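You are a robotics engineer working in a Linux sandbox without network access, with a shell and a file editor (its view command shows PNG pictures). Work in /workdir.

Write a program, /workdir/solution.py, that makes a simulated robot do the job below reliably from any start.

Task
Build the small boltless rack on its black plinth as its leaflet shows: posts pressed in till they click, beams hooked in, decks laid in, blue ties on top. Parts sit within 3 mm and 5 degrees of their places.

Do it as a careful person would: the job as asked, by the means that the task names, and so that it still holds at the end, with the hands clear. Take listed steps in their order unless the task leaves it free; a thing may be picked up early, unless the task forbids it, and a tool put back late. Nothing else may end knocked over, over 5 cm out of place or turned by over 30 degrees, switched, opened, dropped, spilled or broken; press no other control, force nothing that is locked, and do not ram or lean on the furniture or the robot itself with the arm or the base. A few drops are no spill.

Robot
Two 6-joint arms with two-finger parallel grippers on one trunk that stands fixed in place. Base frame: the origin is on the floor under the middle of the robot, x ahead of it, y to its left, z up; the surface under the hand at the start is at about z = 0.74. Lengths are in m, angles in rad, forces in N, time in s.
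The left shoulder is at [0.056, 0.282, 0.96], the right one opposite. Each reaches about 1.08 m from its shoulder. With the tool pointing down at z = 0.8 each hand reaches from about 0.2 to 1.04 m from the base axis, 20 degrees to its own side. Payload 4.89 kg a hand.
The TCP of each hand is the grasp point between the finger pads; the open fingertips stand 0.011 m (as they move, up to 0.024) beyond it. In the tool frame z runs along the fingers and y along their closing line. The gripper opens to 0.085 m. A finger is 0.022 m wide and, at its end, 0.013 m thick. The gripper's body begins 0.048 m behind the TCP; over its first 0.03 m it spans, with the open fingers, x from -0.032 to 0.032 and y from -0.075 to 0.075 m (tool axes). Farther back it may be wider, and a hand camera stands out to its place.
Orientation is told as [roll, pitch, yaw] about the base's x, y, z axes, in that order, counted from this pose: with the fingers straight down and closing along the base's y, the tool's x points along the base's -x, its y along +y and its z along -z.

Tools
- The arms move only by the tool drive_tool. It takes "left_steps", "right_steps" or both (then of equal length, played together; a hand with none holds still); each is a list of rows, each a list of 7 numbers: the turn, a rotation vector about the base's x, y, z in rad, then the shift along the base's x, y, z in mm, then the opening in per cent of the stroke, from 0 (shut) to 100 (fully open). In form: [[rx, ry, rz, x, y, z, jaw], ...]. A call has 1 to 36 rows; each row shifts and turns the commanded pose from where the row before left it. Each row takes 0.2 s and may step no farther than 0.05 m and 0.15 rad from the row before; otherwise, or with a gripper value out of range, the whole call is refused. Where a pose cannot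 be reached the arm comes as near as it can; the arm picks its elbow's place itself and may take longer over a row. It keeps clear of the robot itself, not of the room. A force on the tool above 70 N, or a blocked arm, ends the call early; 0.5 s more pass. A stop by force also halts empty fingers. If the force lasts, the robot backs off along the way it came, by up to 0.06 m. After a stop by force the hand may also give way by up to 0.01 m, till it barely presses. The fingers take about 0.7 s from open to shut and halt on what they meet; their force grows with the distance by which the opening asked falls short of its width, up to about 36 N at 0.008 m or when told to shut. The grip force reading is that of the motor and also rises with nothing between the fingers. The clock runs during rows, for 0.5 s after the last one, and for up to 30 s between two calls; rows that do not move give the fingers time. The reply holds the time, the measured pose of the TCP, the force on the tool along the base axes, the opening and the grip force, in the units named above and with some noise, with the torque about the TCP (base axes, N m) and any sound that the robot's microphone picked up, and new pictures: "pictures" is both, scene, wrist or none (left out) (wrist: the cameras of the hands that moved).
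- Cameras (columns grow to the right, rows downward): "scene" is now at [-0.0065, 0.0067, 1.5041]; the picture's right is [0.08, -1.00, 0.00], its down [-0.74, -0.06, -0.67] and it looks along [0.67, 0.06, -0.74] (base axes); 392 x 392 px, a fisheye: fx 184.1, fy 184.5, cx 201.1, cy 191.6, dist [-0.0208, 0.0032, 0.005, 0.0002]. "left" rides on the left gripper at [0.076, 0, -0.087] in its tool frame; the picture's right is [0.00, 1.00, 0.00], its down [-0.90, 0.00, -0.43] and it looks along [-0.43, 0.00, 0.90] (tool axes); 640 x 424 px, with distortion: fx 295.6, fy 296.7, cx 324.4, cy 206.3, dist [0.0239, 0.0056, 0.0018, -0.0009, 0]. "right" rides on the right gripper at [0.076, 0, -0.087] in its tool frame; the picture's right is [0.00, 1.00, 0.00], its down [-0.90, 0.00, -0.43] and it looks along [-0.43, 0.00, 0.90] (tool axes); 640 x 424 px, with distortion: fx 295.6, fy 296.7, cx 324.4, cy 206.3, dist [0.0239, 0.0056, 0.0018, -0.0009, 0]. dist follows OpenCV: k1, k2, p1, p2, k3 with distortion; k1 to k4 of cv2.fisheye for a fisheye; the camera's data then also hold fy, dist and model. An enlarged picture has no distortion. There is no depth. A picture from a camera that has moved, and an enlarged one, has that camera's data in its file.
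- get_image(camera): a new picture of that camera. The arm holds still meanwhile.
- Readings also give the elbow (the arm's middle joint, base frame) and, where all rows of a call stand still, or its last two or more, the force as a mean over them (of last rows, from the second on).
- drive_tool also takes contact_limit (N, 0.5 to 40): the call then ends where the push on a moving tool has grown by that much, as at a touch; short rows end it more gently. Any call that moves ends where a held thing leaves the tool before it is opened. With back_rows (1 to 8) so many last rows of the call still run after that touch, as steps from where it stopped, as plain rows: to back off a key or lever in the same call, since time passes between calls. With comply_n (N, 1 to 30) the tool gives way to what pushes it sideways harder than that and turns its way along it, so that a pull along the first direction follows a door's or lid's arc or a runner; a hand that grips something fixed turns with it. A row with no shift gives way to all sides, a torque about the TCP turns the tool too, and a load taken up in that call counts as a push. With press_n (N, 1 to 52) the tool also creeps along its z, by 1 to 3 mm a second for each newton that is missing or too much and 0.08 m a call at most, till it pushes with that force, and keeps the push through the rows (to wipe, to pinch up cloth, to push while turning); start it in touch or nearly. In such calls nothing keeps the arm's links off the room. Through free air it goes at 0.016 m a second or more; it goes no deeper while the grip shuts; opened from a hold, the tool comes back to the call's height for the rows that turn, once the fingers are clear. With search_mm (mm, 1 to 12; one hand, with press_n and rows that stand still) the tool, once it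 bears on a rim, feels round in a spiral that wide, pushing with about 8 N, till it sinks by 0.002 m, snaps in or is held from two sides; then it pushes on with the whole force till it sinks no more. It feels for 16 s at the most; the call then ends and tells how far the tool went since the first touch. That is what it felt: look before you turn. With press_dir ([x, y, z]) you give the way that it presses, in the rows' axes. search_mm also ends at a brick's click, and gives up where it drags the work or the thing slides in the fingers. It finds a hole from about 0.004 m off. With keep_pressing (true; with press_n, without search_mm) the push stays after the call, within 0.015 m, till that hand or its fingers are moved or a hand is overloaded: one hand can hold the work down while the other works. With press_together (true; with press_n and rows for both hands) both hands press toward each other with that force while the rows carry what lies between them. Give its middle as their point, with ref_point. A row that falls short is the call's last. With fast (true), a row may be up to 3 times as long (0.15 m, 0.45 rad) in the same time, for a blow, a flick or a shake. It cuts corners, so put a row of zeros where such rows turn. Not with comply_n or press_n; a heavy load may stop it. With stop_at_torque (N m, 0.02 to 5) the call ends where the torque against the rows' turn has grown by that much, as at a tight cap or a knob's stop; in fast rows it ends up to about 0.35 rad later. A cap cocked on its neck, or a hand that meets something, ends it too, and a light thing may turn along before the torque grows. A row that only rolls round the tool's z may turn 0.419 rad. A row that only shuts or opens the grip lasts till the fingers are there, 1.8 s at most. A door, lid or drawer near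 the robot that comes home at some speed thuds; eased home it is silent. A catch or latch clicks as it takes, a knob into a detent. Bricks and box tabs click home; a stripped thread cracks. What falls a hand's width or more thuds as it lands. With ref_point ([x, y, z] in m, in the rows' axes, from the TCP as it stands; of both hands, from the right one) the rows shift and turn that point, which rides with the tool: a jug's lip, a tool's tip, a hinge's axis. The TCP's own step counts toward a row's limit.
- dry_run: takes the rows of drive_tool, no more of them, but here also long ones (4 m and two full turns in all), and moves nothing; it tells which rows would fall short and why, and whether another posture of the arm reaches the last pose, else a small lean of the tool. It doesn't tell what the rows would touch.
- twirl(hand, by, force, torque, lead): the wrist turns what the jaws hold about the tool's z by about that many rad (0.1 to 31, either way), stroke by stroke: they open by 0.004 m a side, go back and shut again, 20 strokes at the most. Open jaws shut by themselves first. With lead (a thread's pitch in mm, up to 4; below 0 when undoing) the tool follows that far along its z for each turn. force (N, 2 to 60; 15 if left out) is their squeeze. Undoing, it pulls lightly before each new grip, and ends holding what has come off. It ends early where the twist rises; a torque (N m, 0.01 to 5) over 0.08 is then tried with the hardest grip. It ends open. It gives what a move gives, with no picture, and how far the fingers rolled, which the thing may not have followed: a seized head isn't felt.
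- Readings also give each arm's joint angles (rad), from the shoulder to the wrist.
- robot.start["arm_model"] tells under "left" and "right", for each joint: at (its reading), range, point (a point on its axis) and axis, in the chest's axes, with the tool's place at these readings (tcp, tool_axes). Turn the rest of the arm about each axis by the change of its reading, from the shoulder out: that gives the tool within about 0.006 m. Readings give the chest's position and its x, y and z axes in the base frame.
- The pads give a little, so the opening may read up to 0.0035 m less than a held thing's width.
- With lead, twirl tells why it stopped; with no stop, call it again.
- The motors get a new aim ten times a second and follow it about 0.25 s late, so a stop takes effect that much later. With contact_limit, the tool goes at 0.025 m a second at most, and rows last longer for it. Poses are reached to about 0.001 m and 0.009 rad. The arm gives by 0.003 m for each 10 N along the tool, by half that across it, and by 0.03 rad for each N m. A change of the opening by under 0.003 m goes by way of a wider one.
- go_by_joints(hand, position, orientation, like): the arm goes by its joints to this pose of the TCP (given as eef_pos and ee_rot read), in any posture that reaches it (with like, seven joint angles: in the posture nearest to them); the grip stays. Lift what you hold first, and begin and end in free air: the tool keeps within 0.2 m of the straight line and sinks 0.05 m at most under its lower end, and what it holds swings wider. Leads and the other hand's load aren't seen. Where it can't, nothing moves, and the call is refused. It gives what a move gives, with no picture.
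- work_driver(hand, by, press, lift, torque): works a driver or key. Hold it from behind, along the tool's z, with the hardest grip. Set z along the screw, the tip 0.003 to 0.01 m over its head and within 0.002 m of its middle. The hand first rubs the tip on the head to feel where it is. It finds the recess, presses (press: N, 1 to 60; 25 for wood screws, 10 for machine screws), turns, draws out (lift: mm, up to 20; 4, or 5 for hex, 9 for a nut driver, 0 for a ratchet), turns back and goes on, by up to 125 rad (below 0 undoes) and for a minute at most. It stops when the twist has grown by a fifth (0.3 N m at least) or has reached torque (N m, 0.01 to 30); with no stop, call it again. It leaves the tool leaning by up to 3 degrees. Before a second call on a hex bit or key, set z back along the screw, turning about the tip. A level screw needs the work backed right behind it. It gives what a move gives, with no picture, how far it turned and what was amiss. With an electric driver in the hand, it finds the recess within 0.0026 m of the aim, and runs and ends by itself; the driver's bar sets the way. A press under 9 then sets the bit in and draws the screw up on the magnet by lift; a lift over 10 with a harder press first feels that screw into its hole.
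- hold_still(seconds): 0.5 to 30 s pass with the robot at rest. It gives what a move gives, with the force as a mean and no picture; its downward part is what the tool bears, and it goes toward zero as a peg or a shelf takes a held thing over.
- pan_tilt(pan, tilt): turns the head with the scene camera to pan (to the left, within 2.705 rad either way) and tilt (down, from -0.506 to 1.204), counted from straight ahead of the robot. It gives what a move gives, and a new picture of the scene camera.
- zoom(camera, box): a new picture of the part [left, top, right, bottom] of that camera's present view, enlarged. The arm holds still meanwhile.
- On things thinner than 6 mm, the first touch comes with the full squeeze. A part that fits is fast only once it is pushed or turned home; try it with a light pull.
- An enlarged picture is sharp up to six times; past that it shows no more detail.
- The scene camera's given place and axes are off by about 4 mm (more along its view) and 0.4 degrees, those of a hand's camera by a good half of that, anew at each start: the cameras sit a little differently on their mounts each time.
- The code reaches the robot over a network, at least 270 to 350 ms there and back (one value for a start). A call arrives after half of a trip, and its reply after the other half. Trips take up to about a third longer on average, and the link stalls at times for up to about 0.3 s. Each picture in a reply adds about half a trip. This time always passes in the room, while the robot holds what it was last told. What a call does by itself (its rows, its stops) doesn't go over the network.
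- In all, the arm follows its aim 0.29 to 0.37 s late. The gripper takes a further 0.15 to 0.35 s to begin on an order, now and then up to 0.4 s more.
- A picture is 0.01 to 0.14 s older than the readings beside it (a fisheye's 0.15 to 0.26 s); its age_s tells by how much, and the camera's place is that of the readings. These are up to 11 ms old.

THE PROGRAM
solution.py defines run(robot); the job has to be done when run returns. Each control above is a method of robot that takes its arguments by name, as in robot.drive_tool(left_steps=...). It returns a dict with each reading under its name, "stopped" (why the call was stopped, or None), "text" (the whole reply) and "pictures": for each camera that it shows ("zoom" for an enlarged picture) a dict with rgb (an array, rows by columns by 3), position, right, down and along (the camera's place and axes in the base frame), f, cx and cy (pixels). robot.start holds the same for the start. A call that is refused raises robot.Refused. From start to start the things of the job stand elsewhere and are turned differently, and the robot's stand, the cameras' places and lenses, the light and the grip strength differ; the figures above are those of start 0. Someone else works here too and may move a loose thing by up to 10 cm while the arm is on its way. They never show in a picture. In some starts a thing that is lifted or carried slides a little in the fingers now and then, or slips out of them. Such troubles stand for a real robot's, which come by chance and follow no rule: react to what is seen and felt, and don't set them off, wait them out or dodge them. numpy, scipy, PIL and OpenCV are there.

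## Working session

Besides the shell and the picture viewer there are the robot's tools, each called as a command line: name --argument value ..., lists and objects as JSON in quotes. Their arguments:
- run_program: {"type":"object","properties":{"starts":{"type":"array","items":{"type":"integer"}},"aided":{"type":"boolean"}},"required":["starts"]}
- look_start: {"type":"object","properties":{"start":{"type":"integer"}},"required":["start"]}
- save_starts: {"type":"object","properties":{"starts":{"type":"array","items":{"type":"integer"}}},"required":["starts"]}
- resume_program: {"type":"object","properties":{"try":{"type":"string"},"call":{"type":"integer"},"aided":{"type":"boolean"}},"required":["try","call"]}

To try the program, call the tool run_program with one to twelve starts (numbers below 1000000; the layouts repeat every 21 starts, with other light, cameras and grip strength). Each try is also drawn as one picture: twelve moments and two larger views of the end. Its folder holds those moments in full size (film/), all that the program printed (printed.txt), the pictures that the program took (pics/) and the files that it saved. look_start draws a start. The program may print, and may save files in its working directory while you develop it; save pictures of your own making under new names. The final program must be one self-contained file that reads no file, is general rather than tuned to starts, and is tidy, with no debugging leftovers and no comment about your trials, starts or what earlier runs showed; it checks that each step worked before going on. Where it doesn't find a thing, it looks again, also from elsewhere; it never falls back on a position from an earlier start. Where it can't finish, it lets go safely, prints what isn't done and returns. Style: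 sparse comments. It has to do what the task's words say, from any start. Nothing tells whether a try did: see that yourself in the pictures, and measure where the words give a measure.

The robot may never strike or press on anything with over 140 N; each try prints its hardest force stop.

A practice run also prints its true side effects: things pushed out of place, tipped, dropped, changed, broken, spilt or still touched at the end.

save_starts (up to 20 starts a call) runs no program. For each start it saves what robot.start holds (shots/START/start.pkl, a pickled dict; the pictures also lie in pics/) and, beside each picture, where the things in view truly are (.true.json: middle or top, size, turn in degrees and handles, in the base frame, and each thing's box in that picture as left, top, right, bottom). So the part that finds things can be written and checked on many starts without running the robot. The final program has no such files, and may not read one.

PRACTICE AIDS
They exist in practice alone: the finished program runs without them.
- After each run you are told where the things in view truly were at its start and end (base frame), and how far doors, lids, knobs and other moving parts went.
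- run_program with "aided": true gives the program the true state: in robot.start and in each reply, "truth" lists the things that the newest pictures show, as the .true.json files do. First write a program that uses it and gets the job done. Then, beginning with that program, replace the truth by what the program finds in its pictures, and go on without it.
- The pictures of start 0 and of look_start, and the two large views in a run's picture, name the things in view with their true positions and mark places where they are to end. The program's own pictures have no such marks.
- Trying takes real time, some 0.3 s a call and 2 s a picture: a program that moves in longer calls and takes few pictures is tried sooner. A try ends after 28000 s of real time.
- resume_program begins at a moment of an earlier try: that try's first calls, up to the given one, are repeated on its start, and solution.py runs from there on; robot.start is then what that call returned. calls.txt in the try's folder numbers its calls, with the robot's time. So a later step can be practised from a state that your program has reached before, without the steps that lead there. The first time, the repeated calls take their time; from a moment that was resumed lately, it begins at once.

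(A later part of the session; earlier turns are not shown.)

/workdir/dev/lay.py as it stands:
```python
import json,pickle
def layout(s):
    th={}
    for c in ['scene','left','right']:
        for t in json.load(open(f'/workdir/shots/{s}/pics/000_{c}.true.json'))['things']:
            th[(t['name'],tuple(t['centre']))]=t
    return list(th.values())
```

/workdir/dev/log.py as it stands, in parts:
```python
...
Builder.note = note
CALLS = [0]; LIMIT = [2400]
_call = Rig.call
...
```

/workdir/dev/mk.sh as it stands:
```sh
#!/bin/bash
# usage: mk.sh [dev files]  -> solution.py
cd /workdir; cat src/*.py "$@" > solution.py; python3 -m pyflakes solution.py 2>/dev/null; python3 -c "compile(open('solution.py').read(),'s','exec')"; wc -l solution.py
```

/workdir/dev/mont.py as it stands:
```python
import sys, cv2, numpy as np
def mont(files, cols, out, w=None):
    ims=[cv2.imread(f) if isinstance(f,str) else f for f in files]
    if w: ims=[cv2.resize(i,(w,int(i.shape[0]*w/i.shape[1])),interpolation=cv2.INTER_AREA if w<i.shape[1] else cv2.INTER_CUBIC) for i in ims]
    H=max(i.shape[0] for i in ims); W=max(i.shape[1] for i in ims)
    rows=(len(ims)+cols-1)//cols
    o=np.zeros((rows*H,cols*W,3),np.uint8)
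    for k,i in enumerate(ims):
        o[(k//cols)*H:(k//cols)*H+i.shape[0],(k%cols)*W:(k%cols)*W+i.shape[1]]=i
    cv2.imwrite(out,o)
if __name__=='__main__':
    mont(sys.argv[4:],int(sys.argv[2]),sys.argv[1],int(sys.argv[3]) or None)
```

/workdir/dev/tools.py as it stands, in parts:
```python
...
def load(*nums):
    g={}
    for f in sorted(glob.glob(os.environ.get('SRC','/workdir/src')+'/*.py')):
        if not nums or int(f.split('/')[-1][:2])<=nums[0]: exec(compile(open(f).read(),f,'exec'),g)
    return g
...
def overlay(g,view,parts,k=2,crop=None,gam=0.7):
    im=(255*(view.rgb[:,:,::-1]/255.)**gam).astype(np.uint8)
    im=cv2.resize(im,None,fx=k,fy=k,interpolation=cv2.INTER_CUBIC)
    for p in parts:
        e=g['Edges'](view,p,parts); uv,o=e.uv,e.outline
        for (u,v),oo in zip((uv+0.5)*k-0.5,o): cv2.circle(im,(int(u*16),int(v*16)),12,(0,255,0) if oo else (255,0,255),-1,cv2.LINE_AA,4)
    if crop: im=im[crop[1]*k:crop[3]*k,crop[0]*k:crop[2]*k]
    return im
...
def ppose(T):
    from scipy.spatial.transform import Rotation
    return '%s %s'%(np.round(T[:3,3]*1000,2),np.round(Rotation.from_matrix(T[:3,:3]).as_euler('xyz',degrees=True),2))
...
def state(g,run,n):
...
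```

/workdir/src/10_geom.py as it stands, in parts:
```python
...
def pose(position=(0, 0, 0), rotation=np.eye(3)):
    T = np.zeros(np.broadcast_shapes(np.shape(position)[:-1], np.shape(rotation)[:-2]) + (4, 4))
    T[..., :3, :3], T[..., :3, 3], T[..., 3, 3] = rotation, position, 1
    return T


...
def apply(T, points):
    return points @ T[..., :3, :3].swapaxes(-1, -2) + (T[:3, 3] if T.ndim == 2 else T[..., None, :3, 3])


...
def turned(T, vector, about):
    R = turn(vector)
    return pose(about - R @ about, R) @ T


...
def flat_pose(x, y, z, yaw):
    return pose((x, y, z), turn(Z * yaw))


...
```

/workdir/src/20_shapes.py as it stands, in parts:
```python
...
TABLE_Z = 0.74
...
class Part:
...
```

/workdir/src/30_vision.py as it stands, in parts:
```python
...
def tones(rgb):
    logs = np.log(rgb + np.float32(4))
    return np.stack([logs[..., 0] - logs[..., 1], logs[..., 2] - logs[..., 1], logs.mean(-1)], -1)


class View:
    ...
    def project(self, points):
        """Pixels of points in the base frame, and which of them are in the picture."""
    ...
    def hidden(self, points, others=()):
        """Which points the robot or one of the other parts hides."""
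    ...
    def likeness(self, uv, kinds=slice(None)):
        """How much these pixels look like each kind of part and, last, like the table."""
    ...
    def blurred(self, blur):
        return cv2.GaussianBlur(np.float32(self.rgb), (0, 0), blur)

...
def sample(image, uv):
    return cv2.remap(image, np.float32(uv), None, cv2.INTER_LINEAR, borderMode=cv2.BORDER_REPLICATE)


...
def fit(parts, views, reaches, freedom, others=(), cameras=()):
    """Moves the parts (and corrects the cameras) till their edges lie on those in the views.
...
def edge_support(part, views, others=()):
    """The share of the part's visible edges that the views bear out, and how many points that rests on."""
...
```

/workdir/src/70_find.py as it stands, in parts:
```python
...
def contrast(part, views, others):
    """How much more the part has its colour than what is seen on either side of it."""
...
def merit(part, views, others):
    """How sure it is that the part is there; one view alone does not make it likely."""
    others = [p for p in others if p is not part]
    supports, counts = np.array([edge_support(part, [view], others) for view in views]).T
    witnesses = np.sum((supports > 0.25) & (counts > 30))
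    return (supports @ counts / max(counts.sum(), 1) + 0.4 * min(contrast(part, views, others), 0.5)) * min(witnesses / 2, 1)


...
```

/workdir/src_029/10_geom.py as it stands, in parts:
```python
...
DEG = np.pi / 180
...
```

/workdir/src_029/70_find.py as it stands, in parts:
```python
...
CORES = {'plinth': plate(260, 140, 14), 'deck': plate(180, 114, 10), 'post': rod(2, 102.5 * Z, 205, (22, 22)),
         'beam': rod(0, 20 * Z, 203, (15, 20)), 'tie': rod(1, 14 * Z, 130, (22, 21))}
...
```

```bash
cd /workdir && sed -i 's/LIMIT = \[2400\]/LIMIT = [4000]/' dev/log.py && dev/mk.sh dev/log.py && cat dev/ed.py && cat dev/ov.py | head -40 && ls /workdir /workdir/tries 2>/dev/null | head -60
```

```text
2056 solution.py
def edit(p,*pairs):
    s=open(p).read()
    for a,b in pairs:
        assert s.count(a)==1,(s.count(a),a)
        s=s.replace(a,b)
    open(p,'w').write(s)
def swap(p,start,end,new):
    s=open(p).read(); a=s.index(start); b=s.index(end,a) if end else len(s)
    open(p,'w').write(s[:a]+new+s[b:])
from tools import *
g=load(); globals().update(g)
run=sys.argv[1]; ims=[]
for n in map(int,sys.argv[2:]):
    b,V=state(g,run,n)
    for v in V: ims.append(cv2.resize(overlay(g,v,[b.rack,*b.loose],2),None,fx=0.5*640/v.size[0]*1.0,fy=0.5*640/v.size[0]*1.0,interpolation=cv2.INTER_AREA)[:520])
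mont(ims,3,'dev/m.png')
/workdir:
dev
pics
runs
shots
solution.py
src
src_029
start0
```

run_program --starts '[49,61,42,43,44,51]'

```text
start 49: the program ran to its end; ended at 2666 s after 603 calls; force stops 0; side effects: none; picture: runs/030_start49/film.png
truly, at the start (base frame, m): rack plinth middle [0.896, -0.121, 0.759], turned -89.0 degrees; rack beam middle [0.654, -0.135, 0.761], turned -90.0 degrees; rack beam middle [0.691, -0.135, 0.761], turned -90.0 degrees; rack deck middle [0.716, -0.386, 0.757], turned 107.0 degrees; rack beam middle [0.895, 0.039, 0.753], turned 2.0 degrees; rack beam middle [0.765, -0.135, 0.761], turned -90.0 degrees; rack deck middle [0.89, -0.39, 0.757], turned -84.0 degrees; end tie middle [0.668, 0.146, 0.75], turned -2.0 degrees; end tie middle [0.71, 0.104, 0.75], turned 2.0 degrees; rack post middle [0.789, 0.148, 0.842], turned -122.0 degrees; rack post middle [0.905, 0.25, 0.842], turned -77.0 degrees; rack post middle [0.76, 0.004, 0.842], turned -66.0 degrees; rack post middle [0.624, -0.021, 0.842], turned 80.0 degrees; white tray middle [0.73, 0.39, 0.76], turned -90.0 degrees
truly, at the end (base frame, m): rack plinth middle [0.896, -0.121, 0.759], turned -89.0 degrees; rack beam middle [0.654, -0.135, 0.761], turned -90.0 degrees; rack beam middle [0.691, -0.135, 0.761], turned -90.0 degrees; rack deck middle [0.716, -0.386, 0.757], turned 107.0 degrees; rack beam middle [0.895, 0.039, 0.753], turned 2.0 degrees; rack beam middle [0.765, -0.135, 0.761], turned -90.0 degrees; rack deck middle [0.89, -0.39, 0.757], turned -84.0 degrees; end tie middle [0.668, 0.146, 0.75], turned -2.0 degrees; end tie middle [0.71, 0.104, 0.75], turned 2.0 degrees; rack post middle [0.946, -0.01, 0.859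], turned -89.0 degrees; rack post middle [0.842, -0.012, 0.859], turned -90.0 degrees; rack post middle [0.95, -0.23, 0.859], turned -89.0 degrees; rack post middle [0.624, -0.021, 0.842], turned 80.0 degrees
Setback: no loose post is to be seen
Setback: no loose post is to be seen
Setback: the post is not where it was
Setback: no loose post is to be seen
Setback: the post is not where it was
Setback: no loose post is to be seen
Setback: the post is not where it was
Setback: no loose post is to be seen
Setback: no loose post is to be seen
Setback: no loose post is to be seen
Setback: no loose post is to be seen
Setback: no loose post is to be seen
Setback: no loose post is to be seen
Setback: no loose post is to be seen
Setback: no loose post is to be seen
Not done: near right post, lower far beam, lower near beam, lower deck, upper far beam, upper near beam, upper deck, left tie, right tie

start 61: the program ran to its end; ended at 1229 s after 524 calls; force stops 0; side effects: none; picture: runs/030_start61/film.png
truly, at the start (base frame, m): rack plinth middle [0.89, 0.015, 0.759], turned -90.0 degrees; rack beam middle [0.615, 0.03, 0.753], turned -97.0 degrees; rack beam middle [0.664, 0.028, 0.761], turned 88.0 degrees; rack deck middle [0.723, -0.236, 0.757], turned -91.0 degrees; rack beam middle [0.729, 0.015, 0.761], turned -90.0 degrees; rack beam middle [0.773, 0.026, 0.758], turned 78.0 degrees; rack deck middle [0.914, -0.271, 0.757], turned 16.0 degrees; end tie middle [0.653, 0.289, 0.75], turned -151.0 degrees; end tie middle [0.732, 0.225, 0.75], turned 0.0 degrees; rack post middle [0.749, 0.335, 0.842], turned -31.0 degrees; rack post middle [0.776, 0.171, 0.842], turned -86.0 degrees; rack post middle [0.843, 0.183, 0.842], turned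 -31.0 degrees; rack post middle [0.791, 0.259, 0.842], turned 132.0 degrees; white tray middle [0.73, 0.54, 0.76], turned -90.0 degrees
truly, at the end (base frame, m): rack plinth middle [0.89, 0.015, 0.759], turned -90.0 degrees; rack beam middle [0.942, 0.015, 0.92], turned 90.0 degrees; rack beam middle [0.838, 0.015, 0.92], turned -90.0 degrees; rack deck middle [0.89, 0.014, 0.873], turned -90.0 degrees; rack beam middle [0.942, 0.014, 0.85], turned 90.0 degrees; rack beam middle [0.838, 0.014, 0.85], turned 90.0 degrees; rack deck middle [0.89, 0.015, 0.943], turned 90.0 degrees; end tie middle [0.89, 0.124, 0.96], turned -90.0 degrees; end tie middle [0.89, -0.095, 0.96], turned -90.0 degrees; rack post middle [0.942, 0.125, 0.859], turned -90.0 degrees; rack post middle [0.838, -0.095, 0.859], turned -89.0 degrees; rack post middle [0.838, 0.125, 0.859], turned -89.0 degrees; rack post middle [0.942, -0.095, 0.859], turned 90.0 degrees
The rack is built.

start 42: the program ran to its end; ended at 1375 s after 571 calls; force stops 0; side effects: none; picture: runs/030_start42/film.png
truly, at the start (base frame, m): rack plinth middle [0.898, -0.072, 0.759], turned -93.0 degrees; rack beam middle [0.654, -0.085, 0.761], turned -90.0 degrees; rack beam middle [0.691, -0.085, 0.761], turned -90.0 degrees; rack deck middle [0.701, -0.324, 0.757], turned -84.0 degrees; rack beam middle [0.728, -0.085, 0.761], turned -90.0 degrees; rack beam middle [0.765, -0.085, 0.761], turned -90.0 degrees; rack deck middle [0.899, -0.308, 0.757], turned -4.0 degrees; end tie middle [0.674, 0.18, 0.75], turned -6.0 degrees; end tie middle [0.753, 0.123, 0.75], turned 13.0 degrees; rack post middle [1.021, 0.044, 0.842], turned -97.0 degrees; rack post middle [0.86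, 0.163, 0.85], turned -116.0 degrees; rack post middle [1.043, 0.107, 0.842], turned -161.0 degrees; rack post middle [0.883, 0.22, 0.85], turned -25.0 degrees
truly, at the end (base frame, m): rack plinth middle [0.898, -0.071, 0.759], turned -93.0 degrees; rack beam middle [0.95, -0.074, 0.85], turned -93.0 degrees; rack beam middle [0.846, -0.069, 0.92], turned -93.0 degrees; rack deck middle [0.898, -0.071, 0.943], turned -93.0 degrees; rack beam middle [0.95, -0.074, 0.92], turned 87.0 degrees; rack beam middle [0.846, -0.069, 0.85], turned -93.0 degrees; rack deck middle [0.898, -0.071, 0.873], turned -93.0 degrees; end tie middle [0.893, -0.181, 0.96], turned -93.0 degrees; end tie middle [0.904, 0.038, 0.96], turned 87.0 degrees; rack post middle [0.84, -0.179, 0.859], turned -93.0 degrees; rack post middle [0.944, -0.184, 0.859], turned -92.0 degrees; rack post middle [0.852, 0.041, 0.859], turned 87.0 degrees; rack post middle [0.956, 0.036, 0.859], turned -93.0 degrees
Setback: the post slipped out of the fingers
Setback: the beam has slid too far in the fingers
The rack is built.

start 43: the program ran to its end; ended at 2415 s after 760 calls; force stops 0; side effects: none; picture: runs/030_start43/film.png
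truly, at the start (base frame, m): rack plinth middle [0.916, -0.188, 0.759], turned -85.0 degrees; rack beam middle [0.621, -0.285, 0.753], turned -88.0 degrees; rack beam middle [0.753, -0.358, 0.753], turned -6.0 degrees; rack deck middle [0.749, -0.474, 0.757], turned 180.0 degrees; rack beam middle [0.728, -0.185, 0.761], turned -90.0 degrees; rack beam middle [0.765, -0.185, 0.761], turned -90.0 degrees; rack deck middle [0.933, -0.45, 0.757], turned -92.0 degrees; end tie middle [0.682, 0.083, 0.75], turned 4.0 degrees; end tie middle [0.773, 0.024, 0.75], turned -12.0 degrees; rack post middle [1.036, -0.019, 0.842], turned -99.0 degrees; rack post middle [0.703, -0.042, 0.842], turned 45.0 degrees; rack post middle [1.093, 0.083, 0.842], turned 61.0 degrees; rack post middle [0.866, 0.072, 0.85], turned 41.0 degrees; white tray middle [0.73, 0.34, 0.76], turned -90.0 degrees
truly, at the end (base frame, m): rack plinth middle [0.916, -0.188, 0.759], turned -85.0 degrees; rack beam middle [0.864, -0.192, 0.85], turned -85.0 degrees; rack deck middle [0.916, -0.188, 0.873], turned 95.0 degrees; rack beam middle [0.968, -0.183, 0.92], turned 95.0 degrees; rack beam middle [0.864, -0.192, 0.92], turned 95.0 degrees; rack deck middle [0.917, -0.188, 0.943], turned -85.0 degrees; end tie middle [0.926, -0.297, 0.96], turned 95.0 degrees; end tie middle [0.907, -0.078, 0.96], turned -85.0 degrees; rack post middle [0.958, -0.073, 0.859], turned -85.0 degrees; rack post middle [0.978, -0.293, 0.859], turned -84.0 degrees; rack post middle [0.855, -0.083, 0.859], turned 96.0 degrees; rack post middle [0.874, -0.302, 0.859], turned -84.0 degrees
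Setback: the post is not where it was
Setback: the right arm touched something
Setback: the right arm touched something
Setback: the post or the rack is not where it was
Setback: the post or the rack is not where it was
Setback: the post is not where it was
Setback: the left arm fell short of its aim
The rack is built.

start 44: the program ran to its end; ended at 1113 s after 482 calls; force stops 0; side effects: none; picture: runs/030_start44/film.png
truly, at the start (base frame, m): rack plinth middle [0.894, -0.173, 0.759], turned -77.0 degrees; rack beam middle [0.654, -0.185, 0.761], turned -90.0 degrees; rack beam middle [0.691, -0.185, 0.761], turned -90.0 degrees; rack deck middle [0.708, -0.435, 0.757], turned -168.0 degrees; rack beam middle [0.728, -0.185, 0.761], turned -90.0 degrees; rack beam middle [0.765, -0.185, 0.761], turned -90.0 degrees; rack deck middle [0.881, -0.431, 0.757], turned -91.0 degrees; end tie middle [0.683, 0.004, 0.75], turned 81.0 degrees; end tie middle [0.717, 0.148, 0.75], turned -85.0 degrees; rack post middle [0.876, 0.071, 0.85], turned 149.0 degrees; rack post middle [0.991, 0.146, 0.842], turned 129.0 degrees; rack post middle [0.663, 0.092, 0.842], turned -148.0 degrees; rack post middle [0.767, 0.086, 0.842], turned 38.0 degrees
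truly, at the end (base frame, m): rack plinth middle [0.894, -0.173, 0.759], turned -77.0 degrees; rack beam middle [0.944, -0.161, 0.92], turned -77.0 degrees; rack beam middle [0.843, -0.184, 0.92], turned -77.0 degrees; rack deck middle [0.893, -0.173, 0.873], turned -77.0 degrees; rack beam middle [0.843, -0.184, 0.85], turned -77.0 degrees; rack deck middle [0.893, -0.173, 0.943], turned -77.0 degrees; end tie middle [0.918, -0.28, 0.96], turned 103.0 degrees; end tie middle [0.869, -0.066, 0.96], turned -77.0 degrees; rack post middle [0.92, -0.054, 0.859], turned 103.0 degrees; rack post middle [0.819, -0.077, 0.859], turned 103.0 degrees; rack post middle [0.867, -0.291, 0.859], turned -77.0 degrees; rack post middle [0.969, -0.269, 0.859], turned 103.0 degrees
The rack is built.

start 51: the program ran to its end; ended at 1237 s after 530 calls; force stops 0; side effects: none; picture: runs/030_start51/film.png
truly, at the start (base frame, m): rack plinth middle [0.9, -0.085, 0.759], turned -91.0 degrees; rack beam middle [0.654, -0.085, 0.761], turned -90.0 degrees; rack beam middle [0.691, -0.085, 0.761], turned -90.0 degrees; rack deck middle [0.723, -0.364, 0.757], turned 74.0 degrees; rack beam middle [0.728, -0.085, 0.761], turned -90.0 degrees; rack beam middle [0.765, -0.085, 0.761], turned -90.0 degrees; rack deck middle [0.912, -0.33, 0.757], turned -95.0 degrees; end tie middle [0.71, 0.223, 0.75], turned -107.0 degrees; end tie middle [0.751, 0.121, 0.75], turned -135.0 degrees; rack post middle [0.648, 0.122, 0.842], turned -34.0 degrees; rack post middle [1.035, 0.124, 0.842], turned 81.0 degrees; rack post middle [0.614, 0.046, 0.842], turned 62.0 degrees; rack post middle [1.016, 0.295, 0.842], turned 33.0 degrees; white tray middle [0.73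, 0.44, 0.76], turned -90.0 degrees; blue tray middle [0.945, 0.48, 0.76], turned -90.0 degrees
truly, at the end (base frame, m): rack plinth middle [0.9, -0.085, 0.759], turned -91.0 degrees; rack beam middle [0.953, -0.087, 0.85], turned -91.0 degrees; rack beam middle [0.848, -0.084, 0.92], turned -91.0 degrees; rack deck middle [0.901, -0.086, 0.873], turned 89.0 degrees; rack beam middle [0.952, -0.086, 0.92], turned 89.0 degrees; rack beam middle [0.849, -0.084, 0.85], turned -91.0 degrees; rack deck middle [0.9, -0.086, 0.943], turned -91.0 degrees; end tie middle [0.898, -0.195, 0.96], turned -91.0 degrees; end tie middle [0.902, 0.025, 0.96], turned -91.0 degrees; rack post middle [0.95, -0.196, 0.859], turned -91.0 degrees; rack post middle [0.954, 0.024, 0.859], turned 89.0 degrees; rack post middle [0.846, -0.194, 0.859], turned 89.0 degrees; rack post middle [0.85, 0.026, 0.859], turned -90.0 degrees
Setback: the deck is not where it was
The rack is built.
```

```bash
cd /workdir && grep -E "survey|TROUBLE|transfer|onward|prelook" runs/030_start49/log.txt | cut -c1-230 | head -60; cat dev/tools.py
```

```text
  37 179 survey 0 15 d 0.67 d 0.63 b 0.76 b 0.73 b 0.72 b 0.70 t 0.71 t 0.62 p 0.63 p 0.58 p 0.48 v0
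38 210 transfer far left post left cost 0.4 from [789.7 149.3 739.8|0.0 -0.0 58.4] grasp [0.0 6.7 199.7|110.4 110.4 -29.6] twist 0 lean 0 tool [940.2 -10.3 955.5|0.2 -30.0 0.7]
  43 223 prelook [0.2 0.5 0.7|0.0 -0.0 0.9] 0.42 0.57 v1
68 267 transfer near left post left cost 0.1 from [906.5 251.5 740.5|-0.0 0.0 102.8] grasp [0.0 3.5 201.0|119.3 119.3 -15.7] twist 0 lean 0 tool [838.7 -10.9 957.0|0.1 -15.0 0.8]
  73 281 prelook [-0.2 1.3 0.5|-0.0 -0.0 -0.4] 0.43 0.46 v5
101 330 transfer far right post right cost 0.1 from [760.0 4.9 739.4|0.0 -0.0 -65.3] grasp [0.0 -3.5 201.0|-119.3 119.3 15.7] twist 0 lean 0 tool [946.2 -228.9 957.0|0.1 -15.0 0.7]
  108 350 prelook [1.2 1.4 -1.1|0.0 0.0 -1.6] 0.38 0.42 v9
TROUBLE 132 no loose post is to be seen
  165 535 survey 3 15 d 0.67 d 0.67 b 0.81 b 0.74 b 0.73 b 0.67 t 0.68 t 0.62 v13
TROUBLE 165 no loose post is to be seen
  197 715 survey 3 15 d 0.66 d 0.61 b 0.80 b 0.76 b 0.74 b 0.73 t 0.75 t 0.70 p 0.43 v14
197 715 transfer DETOUR post right cost 12.4 from [557.0 -432.9 753.6|91.6 -28.0 30.3] grasp [0.0 23.6 23.3|80.2 -80.2 61.5] twist 26 lean 90 tool [961.9 -119.2 789.4|-1.0 -15.0 -7.6]
  202 753 prelook [-3.4 -5.4 6.2|-5.3 4.4 7.3] 0.24 0.14 v15
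TROUBLE 202 the post is not where it was
  237 920 survey 3 15 d 0.69 d 0.66 b 0.77 b 0.75 b 0.73 b 0.73 t 0.69 t 0.62 v16
TROUBLE 237 no loose post is to be seen
  270 1080 survey 3 15 d 0.68 d 0.65 b 0.81 b 0.74 b 0.73 b 0.73 t 0.73 t 0.62 p 0.42 v17
270 1080 transfer near right post right cost 0.0 from [622.7 -7.4 741.0|0.0 0.0 -100.9] grasp [0.0 0.0 201.5|127.3 -127.3 0.0] twist 0 lean 0 tool [845.8 -231.2 956.9|0.0 0.0 0.8]
  275 1110 prelook [-1.7 -0.8 3.4|0.0 -0.0 10.7] 0.25 0.38 v18
TROUBLE 275 the post is not where it was
  310 1292 survey 3 15 d 0.69 d 0.64 b 0.78 b 0.75 b 0.73 b 0.73 t 0.71 t 0.55 v19
TROUBLE 310 no loose post is to be seen
  341 1414 survey 3 15 d 0.70 d 0.63 b 0.76 b 0.72 b 0.72 b 0.69 t 0.76 t 0.61 p 0.44 v20
341 1414 transfer near right post right cost 0.1 from [553.9 -551.8 767.4|0.0 -0.0 -171.0] grasp [0.0 0.0 201.5|127.3 -127.3 0.0] twist 0 lean 0 tool [846.0 -231.3 956.9|0.0 0.0 0.8]
  346 1454 prelook [-5.1 2.6 -19.1|0.0 0.0 32.8] 0.15 0.11 v21
TROUBLE 346 the post is not where it was
  379 1584 survey 3 15 d 0.67 d 0.62 b 0.76 b 0.73 b 0.71 b 0.68 t 0.70 t 0.60 v22
TROUBLE 379 no loose post is to be seen
  412 1736 survey 3 15 d 0.69 d 0.67 b 0.82 b 0.74 b 0.74 b 0.72 t 0.71 t 0.60 v23
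TROUBLE 412 no loose post is to be seen
  444 1885 survey 3 15 d 0.69 d 0.63 b 0.79 b 0.73 b 0.73 b 0.72 t 0.70 t 0.60 v24
TROUBLE 444 no loose post is to be seen
  476 2039 survey 3 15 d 0.69 d 0.66 b 0.79 b 0.76 b 0.76 b 0.70 t 0.70 t 0.56 v25
TROUBLE 476 no loose post is to be seen
  508 2193 survey 3 15 d 0.66 d 0.61 b 0.78 b 0.72 b 0.71 b 0.69 t 0.66 t 0.57 v26
TROUBLE 508 no loose post is to be seen
  539 2340 survey 3 15 d 0.69 d 0.69 b 0.81 b 0.73 b 0.71 b 0.71 t 0.73 t 0.62 v27
TROUBLE 539 no loose post is to be seen
  570 2487 survey 3 15 d 0.68 d 0.62 b 0.79 b 0.75 b 0.70 b 0.69 t 0.70 t 0.59 v28
TROUBLE 570 no loose post is to be seen
  601 2633 survey 3 15 d 0.69 d 0.66 b 0.80 b 0.74 b 0.74 b 0.71 t 0.67 t 0.58 v29
TROUBLE 601 no loose post is to be seen
import os; os.environ['OMP_NUM_THREADS']=os.environ['OPENBLAS_NUM_THREADS']='1'
import sys,pickle,glob,time
sys.path.insert(0,'/workdir/dev')
from mont import mont
from lay import layout
def load(*nums):
    g={}
    for f in sorted(glob.glob(os.environ.get('SRC','/workdir/src')+'/*.py')):
        if not nums or int(f.split('/')[-1][:2])<=nums[0]: exec(compile(open(f).read(),f,'exec'),g)
    return g
import numpy as np,cv2
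np.set_printoptions(precision=3,suppress=True,linewidth=180)
def overlay(g,view,parts,k=2,crop=None,gam=0.7):
    im=(255*(view.rgb[:,:,::-1]/255.)**gam).astype(np.uint8)
    im=cv2.resize(im,None,fx=k,fy=k,interpolation=cv2.INTER_CUBIC)
    for p in parts:
        e=g['Edges'](view,p,parts); uv,o=e.uv,e.outline
        for (u,v),oo in zip((uv+0.5)*k-0.5,o): cv2.circle(im,(int(u*16),int(v*16)),12,(0,255,0) if oo else (255,0,255),-1,cv2.LINE_AA,4)
    if crop: im=im[crop[1]*k:crop[3]*k,crop[0]*k:crop[2]*k]
    return im
def true_parts(g,things):
    out=[]
    for t in things:
        k=t['name'].split()[-1]
        if k in g['SHAPES']:
            T=g['flat_pose'](*t['centre'][:2],t['foot_top_z'][0],np.radians(t['yaw']))
            p=g['Part'](k,T); p.truth=t; out.append(p)
    return out
def ppose(T):
    from scipy.spatial.transform import Rotation
    return '%s %s'%(np.round(T[:3,3]*1000,2),np.round(Rotation.from_matrix(T[:3,:3]).as_euler('xyz',degrees=True),2))
def unpack(g,items):
    cams={'scene':g['Camera'](0.005,0.007),'left':g['Camera'](0.0025,0.004),'right':g['Camera'](0.0025,0.004)}; out=[]
    for d in items:
        v=object.__new__(g['View']); v.camera=cams[d['who']]; v.who=d['who']
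        v.screens=[(g['hand_outline'](w),T) for w,T in d['hands']]; v.balls=d['balls']
        v.given,v.focal,v.centre,v.lens,v.fisheye=d['given'],d['focal'],d['centre'],d['lens'],d['fisheye']
        v.rgb=d['rgb'].astype(np.float32); v.size=np.array(v.rgb.shape[1::-1]); v.slopes={}; v.colours=None
        v.camera.saved=d['err']; out.append(v)
    return out,cams
def survey_data(g,s):
    S,tr=pickle.load(open(glob.glob(f'/workdir/runs/01[134]_start{s}/survey.pkl')[0],'rb'))
    V,cams=unpack(g,S); parts=[]
    for t in tr:
        k=t['name'].split()[-1]
        if k in g['SHAPES']:
            R=g['turn'](g['Z']*np.radians(t['yaw']))@g['turn'](g['X']*np.radians(t['tilt'])*(t['tilt']>20))
            p=g['Part'](k,g['pose'](np.array(t['centre'])-R@g['SHAPES'][k].middle,R)); p.truth=t
            if k=='plinth' and p.pose[0,1]<0: p.pose=p.pose@g['HALF_TURN']
            parts.append(p)
    return V,cams,parts,tr
def unpack2(g,items):
    cams={}; out=[]
    for d in items:
        if d['who'] not in cams:
            c=g['Camera'](0.005,0.007) if d['who']=='scene' else g['Camera'](0.0025,0.004)
            c.error=d['expected'].copy(); c.settle(); c.error=d['err'].copy(); hasattr(c,'correct') and c.correct(0); c.table_tone=d['tone']; cams[d['who']]=c
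        v=object.__new__(g['View']); v.camera=cams[d['who']]; v.who=d['who']
        v.screens=[(g['Shape'](b,1e3),T) for b,T in d['screens']]; v.balls=d['balls']
        v.given,v.focal,v.centre,v.lens,v.fisheye=d['given'],d['focal'],d['centre'],d['lens'],d['fisheye']
        v.rgb=(d['rgb'] if 'rgb' in d else cv2.imdecode(d['jpg'],1)).astype(np.uint8 if hasattr(g['View'],'blurred') else np.float32); v.size=np.array(v.rgb.shape[1::-1]); v.slopes={}; v.colours=None
        out.append(v)
    return out,cams
class FakeArm:
    def __init__(s,g,side,tool,width,load):
        s.g,s.side,s.tool,s.width,s.load=g,side,tool,width,load; s.aim=tool; s.name='left' if side>0 else 'right'
        s.held=g['inverse'](tool)@load.pose if load else None
    @property
    def body(s): return s.g['Body'](s.side,s.width,s.load and (s.load.shape,s.held))
class FakeRig:
    def keep_in_touch(s): pass
    def other(s,arm): return s.arms[arm is s.arms[0]]
def state(g,run,n):
    f=glob.glob(f'/workdir/runs/{run}/v{n:03d}.pkl')[0]; d=pickle.load(open(f,'rb'))
    b=object.__new__(g['Builder']); b.rng=np.random.default_rng(0); b.unseen=False
    b.rack=g['Part']('plinth',d['rack'][0]); b.set_built([s for s in g['SLOTS'] if s.name in d['rack'][1]])
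    b.loose=[g['Part'](k,T) for k,T in d['loose']]
    b.rig=FakeRig(); b.rig.arms=[FakeArm(g,s,T,w,None if l is None else b.loose[l]) for s,(T,w,l) in zip((1,-1),d['arms'])]
    V,cams=unpack2(g,d['views']); b.extra=d.get('extra')
    return b,V
```

View /workdir/runs/030_start49/film.png

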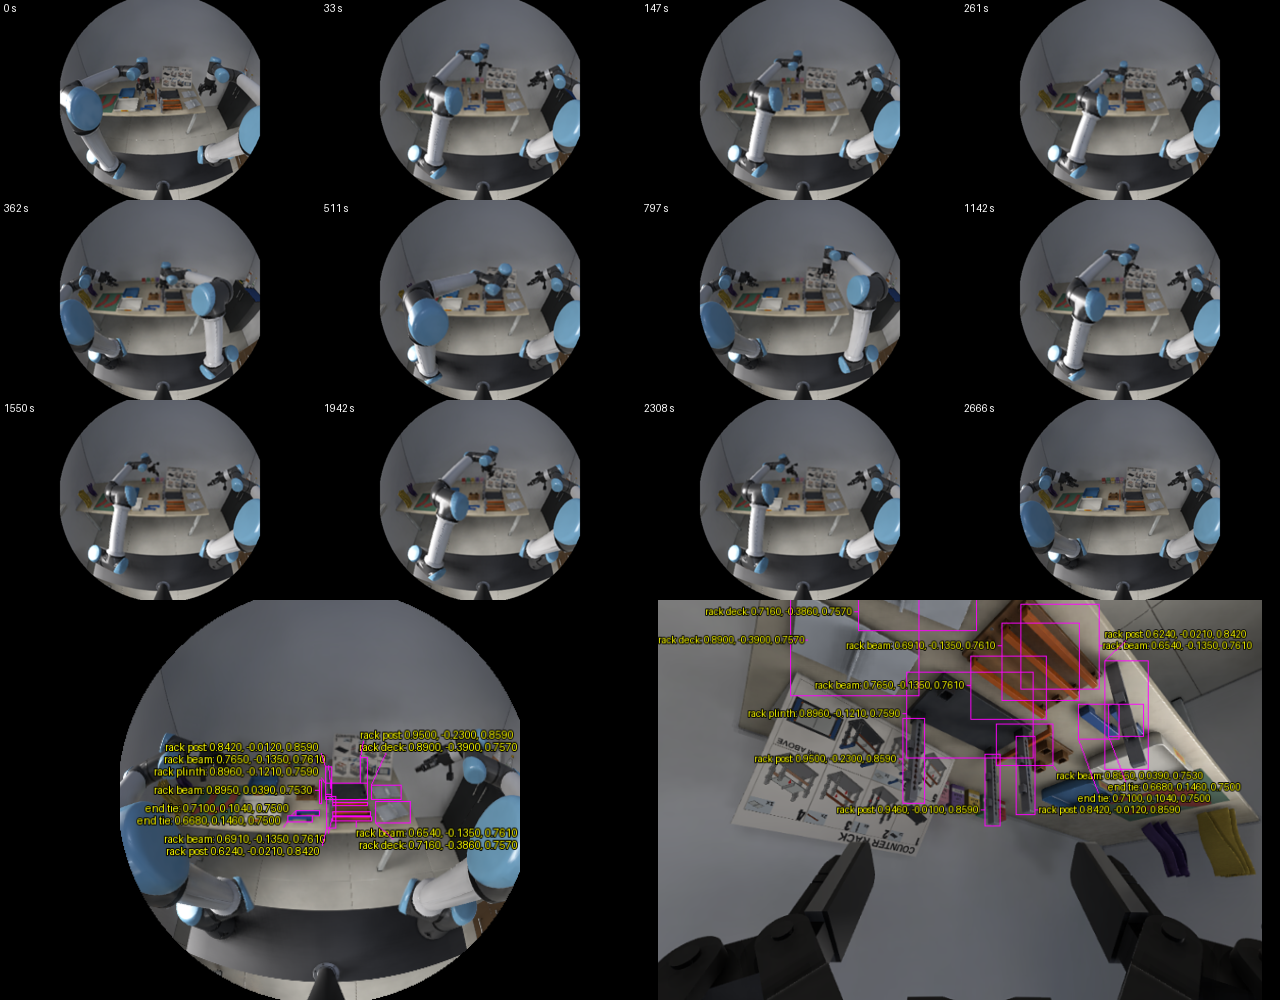

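```bash
cd /workdir/dev && cat > q20.py <<'E'
from tools import *
g=load(); globals().update(g)
run,n=sys.argv[1],int(sys.argv[2])
b,V=state(g,run,n)
x,y,yaw=map(float,sys.argv[3:6])
p=Part('post',flat_pose(x,y,TABLE_Z,yaw*DEG))
others=[b.rack,*b.loose]
ims=[]
for v in V:
    s,c=edge_support(p,[v],others)
    inner=apply(p.pose,CORES['post'][0]); uv,ins=v.project(inner); vis=ins&~v.hidden(inner,others)
    t=tones(sample(v.blurred(0.7),uv[None])[0])-v.camera.table_tone
    if vis.sum()>3:
        t=t[vis]
        print(v.who,'support %.2f %d'%(s,c),'like %.2f'%v.likeness(uv[vis],1).mean(),'contrast %.2f'%contrast(p,[v],others),'b-r',np.percentile(t[:,1]-t[:,0],[25,50,75]),'light',np.percentile(t[:,2],[25,50,75]),'tone',v.camera.table_tone)
    v.likeness(uv)
    a=overlay(g,v,[p],1); c=cv2.cvtColor(v.colours[...,1],cv2.COLOR_GRAY2BGR)
    k=420/v.size[0]
    ims+= [cv2.resize(np.vstack([a[:int(300/k)],c[:int(300/k)]]),None,fx=k,fy=k,interpolation=cv2.INTER_AREA)]
print('merit',merit(p,V,others), edge_support(p,V,others))
mont(ims,5,'m.png')
E
python3 q20.py 030_start49 0 0.624 -0.021 80; cat mont.py
```

```text
scene support 0.09 184 like 0.28 contrast -0.14 b-r [-0.57  -0.052  0.151] light [-0.761 -0.43  -0.286] tone [ 0.049 -0.109  4.627]
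scene support 0.08 184 like 0.28 contrast -0.15 b-r [-0.578 -0.049  0.163] light [-0.717 -0.4   -0.281] tone [ 0.049 -0.109  4.627]
left support 0.10 142 like 0.31 contrast 0.15 b-r [0.181 0.187 0.199] light [-0.148  0.303  0.338] tone [ 0.024 -0.093  4.553]
left support 0.07 123 like 0.00 contrast -0.07 b-r [-0.255 -0.217 -0.15 ] light [-0.941 -0.836 -0.763] tone [ 0.024 -0.093  4.553]
right support 0.36 186 like 0.82 contrast 0.43 b-r [0.116 0.201 0.219] light [-0.432 -0.363 -0.31 ] tone [ 0.038 -0.101  4.614]
right support 0.34 122 like 0.84 contrast 0.14 b-r [0.102 0.129 0.154] light [-0.726 -0.489 -0.398] tone [ 0.038 -0.101  4.614]
left support 0.33 197 like 0.57 contrast 0.28 b-r [0.204 0.212 0.219] light [0.109 0.16  0.256] tone [ 0.024 -0.093  4.553]
right support 0.59 177 like 0.95 contrast 0.47 b-r [0.136 0.201 0.216] light [-0.493 -0.376 -0.334] tone [ 0.038 -0.101  4.614]
left support 0.22 81 like 0.20 contrast 0.02 b-r [0.188 0.197 0.207] light [0.294 0.385 0.404] tone [ 0.024 -0.093  4.553]
merit 0.3448064955853819 (np.float64(0.2497119646225503), np.float64(1432.8))
import sys, cv2, numpy as np
def mont(files, cols, out, w=None):
    ims=[cv2.imread(f) if isinstance(f,str) else f for f in files]
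    if w: ims=[cv2.resize(i,(w,int(i.shape[0]*w/i.shape[1])),interpolation=cv2.INTER_AREA if w<i.shape[1] else cv2.INTER_CUBIC) for i in ims]
    H=max(i.shape[0] for i in ims); W=max(i.shape[1] for i in ims)
    rows=(len(ims)+cols-1)//cols
    o=np.zeros((rows*H,cols*W,3),np.uint8)
    for k,i in enumerate(ims):
        o[(k//cols)*H:(k//cols)*H+i.shape[0],(k%cols)*W:(k%cols)*W+i.shape[1]]=i
    cv2.imwrite(out,o)
if __name__=='__main__':
    mont(sys.argv[4:],int(sys.argv[2]),sys.argv[1],int(sys.argv[3]) or None)
```

View /workdir/dev/m.png

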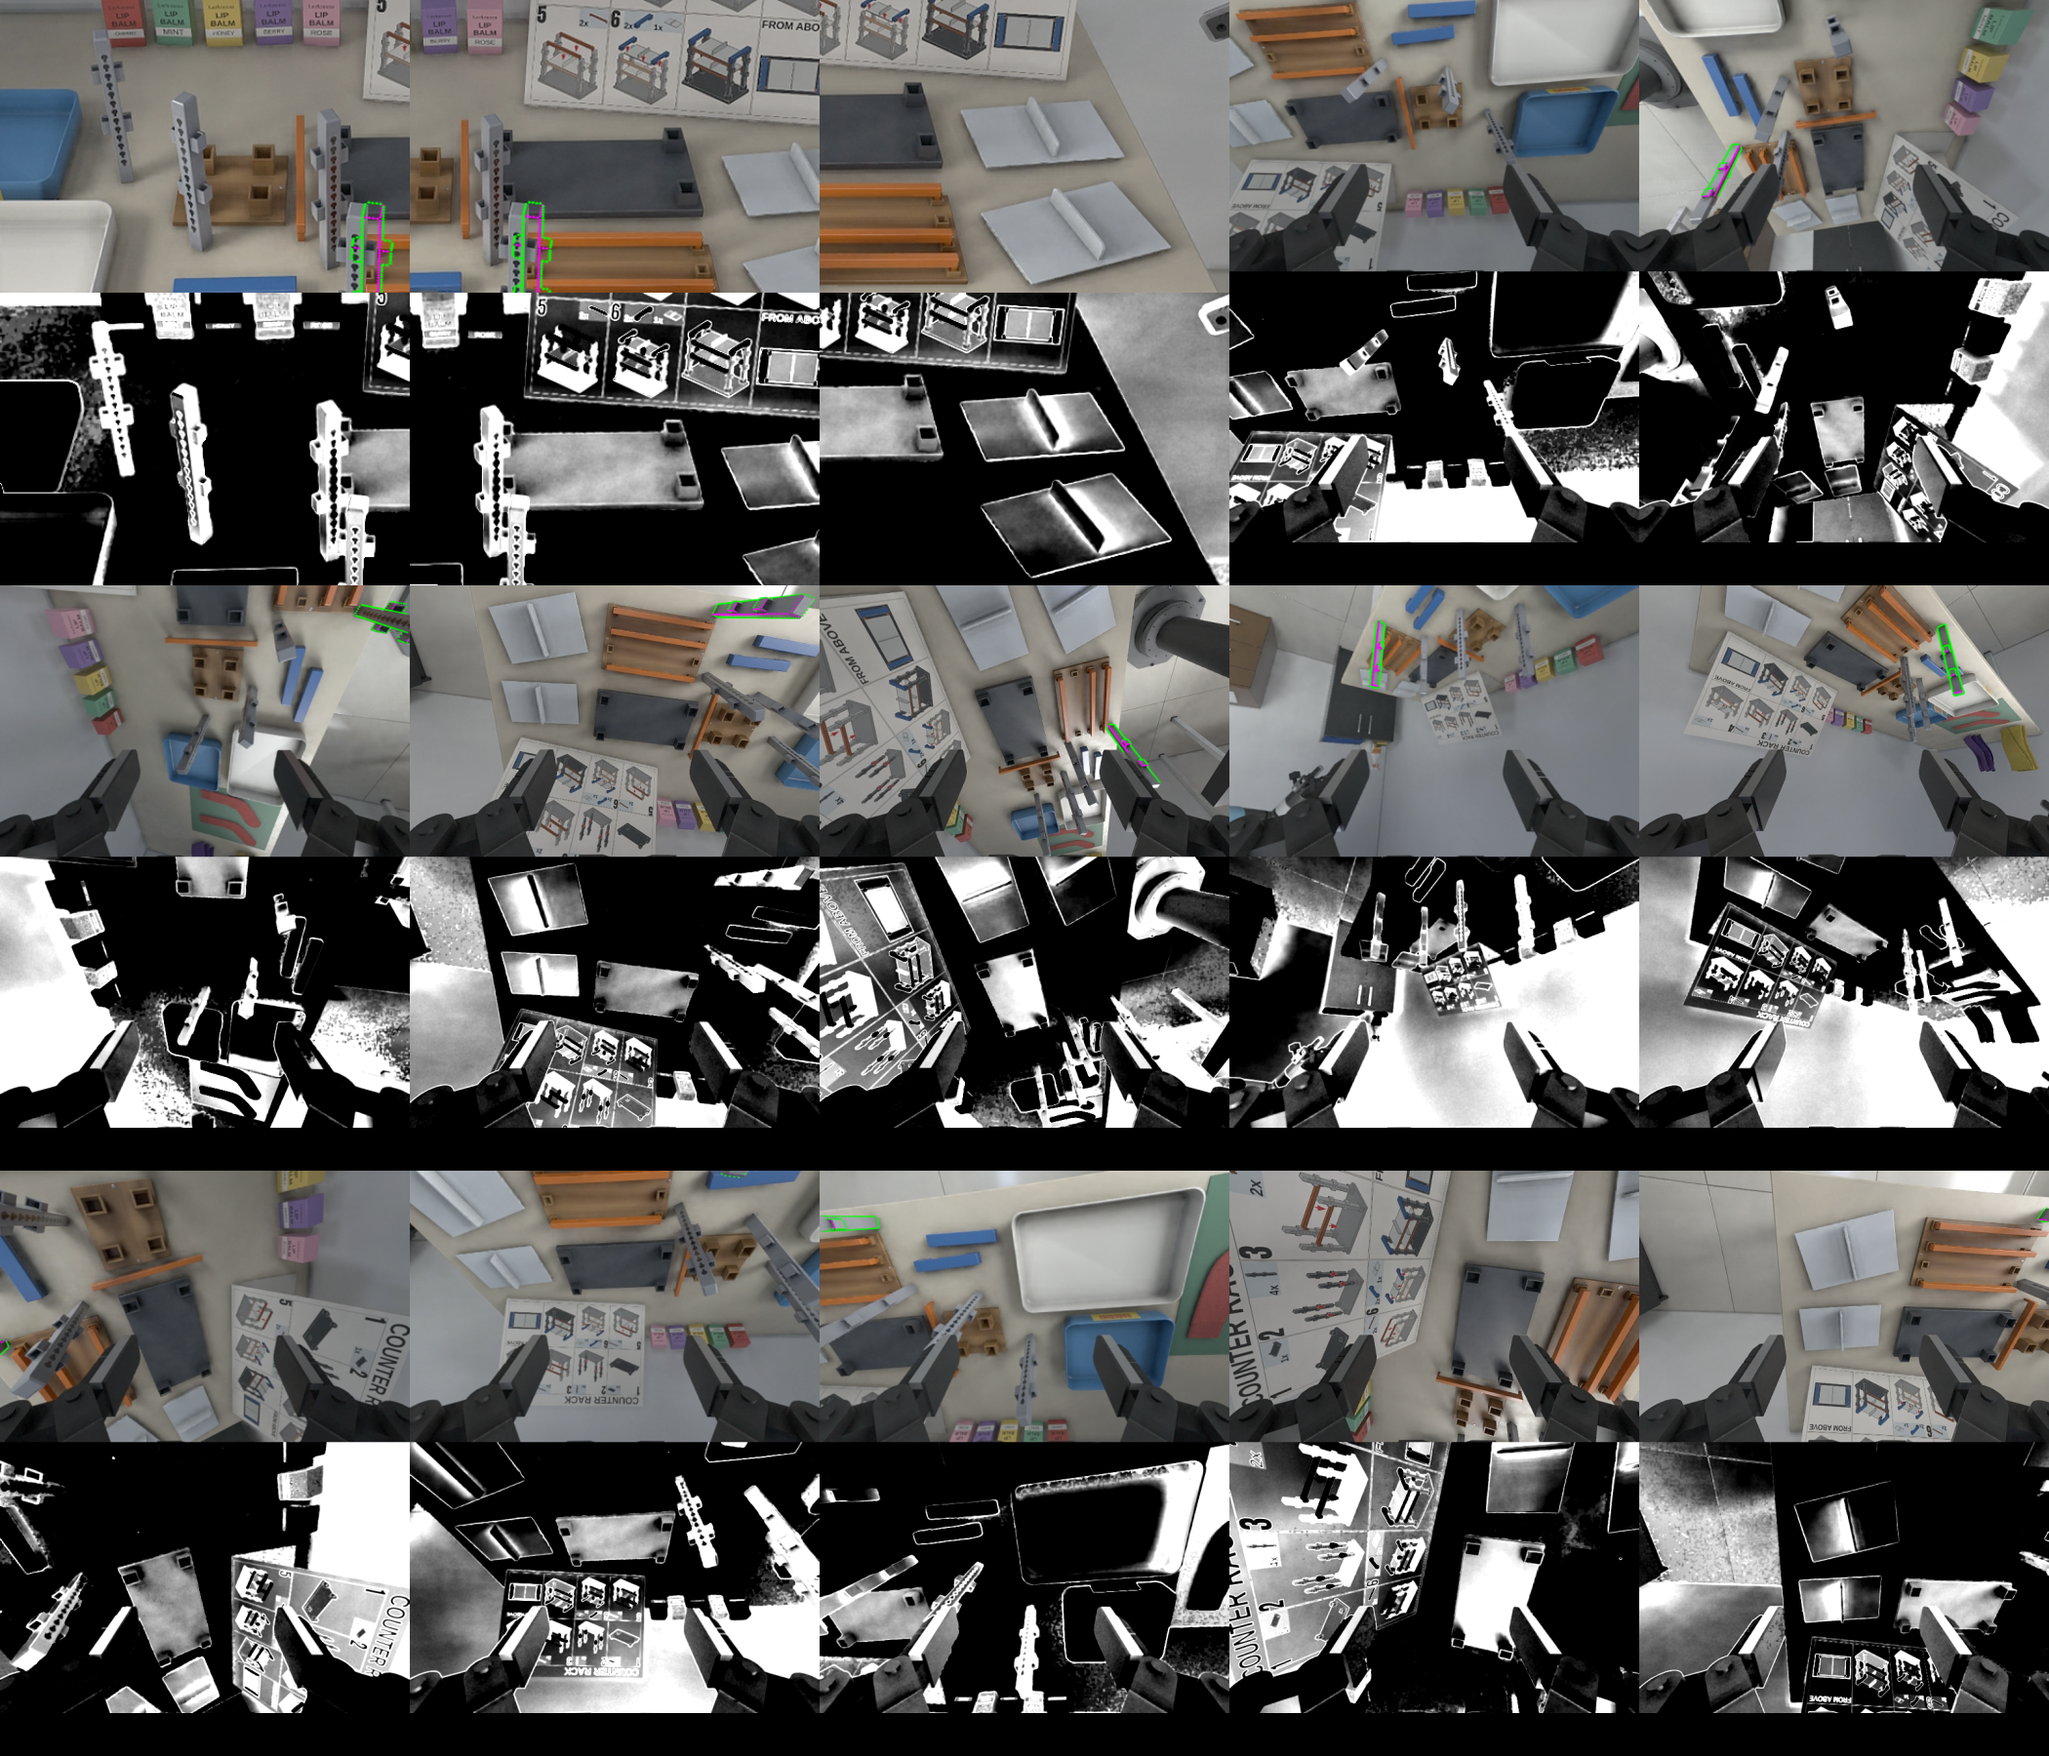

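```bash
cd /workdir/dev && cat > q21.py <<'E'
from tools import *
g=load(); globals().update(g)
run,n=sys.argv[1],int(sys.argv[2])
b,V=state(g,run,n)
x,y,yaw=map(float,sys.argv[3:6])
others=[b.rack,*b.loose]
best=None
for dx in (-0.0,):
  for tx in (-10,-5,0,5,10):
    for ty in (-6,0,6):
        p=Part('post',turned(flat_pose(x,y,TABLE_Z,yaw*DEG),np.array([tx,ty,0])*DEG,np.array([x,y,0.842])))
        fit([p],V,(6,4,3,2,2),free,others)
        s=edge_support(p,V,others)[0]
        if best is None or s>best[0]: best=(s,p)
p=best[1]; print(best[0],ppose(p.pose),p.middle,'tilt',np.degrees(np.arccos(p.pose[2,2])),merit(p,V,others))
ims=[]
for v in V:
    uv,ins=v.project(apply(p.pose,p.shape.points))
    if ins.sum()>40:
        lo=np.maximum(uv[ins].min(0)-25,0).astype(int); hi=(uv[ins].max(0)+25).astype(int)
        a=overlay(g,v,[p],3,(*lo,*hi)); k=400/max(a.shape[:2]); ims.append(cv2.resize(a,None,fx=k,fy=k,interpolation=cv2.INTER_AREA))
mont(ims,4,'m.png')
E
python3 q21.py 030_start49 13 0.624 -0.021 80;python3 q21.py 030_start49 0 0.624 -0.021 80; grep -l "start" /dev/null; ls ../shots | tr '\n' ' '; python3 - <<'E'
import json,glob
for f in glob.glob('/workdir/shots/7/pics/*scene*.true.json'):
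    d=json.load(open(f)); 
    for t in (d if isinstance(d,list) else d.get('things',d)):
        if 'post' in t['name']: print(t)
E
```

```text
0.2771940174105929 [624.2  -21.12 739.05] [-0.04  0.54 78.11] [ 0.624 -0.02   0.842] tilt 0.5418321825475665 0.3754337419170956
0.26652232333646964 [624.31 -20.03 738.81] [-0.04 -0.18 81.2 ] [ 0.624 -0.02   0.841] tilt 0.1837772590619138 0.35410694921838004
0 1 10 11 12 13 14 15 16 17 18 19 2 20 21 22 24 3 4 5 6 7 8 9 {'name': 'rack post', 'centre': [0.789, 0.148, 0.842], 'size': [0.035, 0.02, 0.205], 'yaw': -122.0, 'tilt': 0, 'foot_top_z': [0.74, 0.945], 'box': [159, 154, 166, 170]}
{'name': 'rack post', 'centre': [0.905, 0.25, 0.842], 'size': [0.035, 0.02, 0.205], 'yaw': -77.0, 'tilt': 0, 'foot_top_z': [0.74, 0.945], 'box': [141, 130, 153, 159]}
{'name': 'rack post', 'centre': [0.76, 0.004, 0.842], 'size': [0.035, 0.02, 0.205], 'yaw': -66.0, 'tilt': 0, 'foot_top_z': [0.74, 0.945], 'box': [183, 141, 190, 172]}
{'name': 'rack post', 'centre': [0.624, -0.021, 0.842], 'size': [0.035, 0.02, 0.205], 'yaw': 80.0, 'tilt': 0, 'foot_top_z': [0.74, 0.945], 'box': [189, 159, 196, 189]}
```

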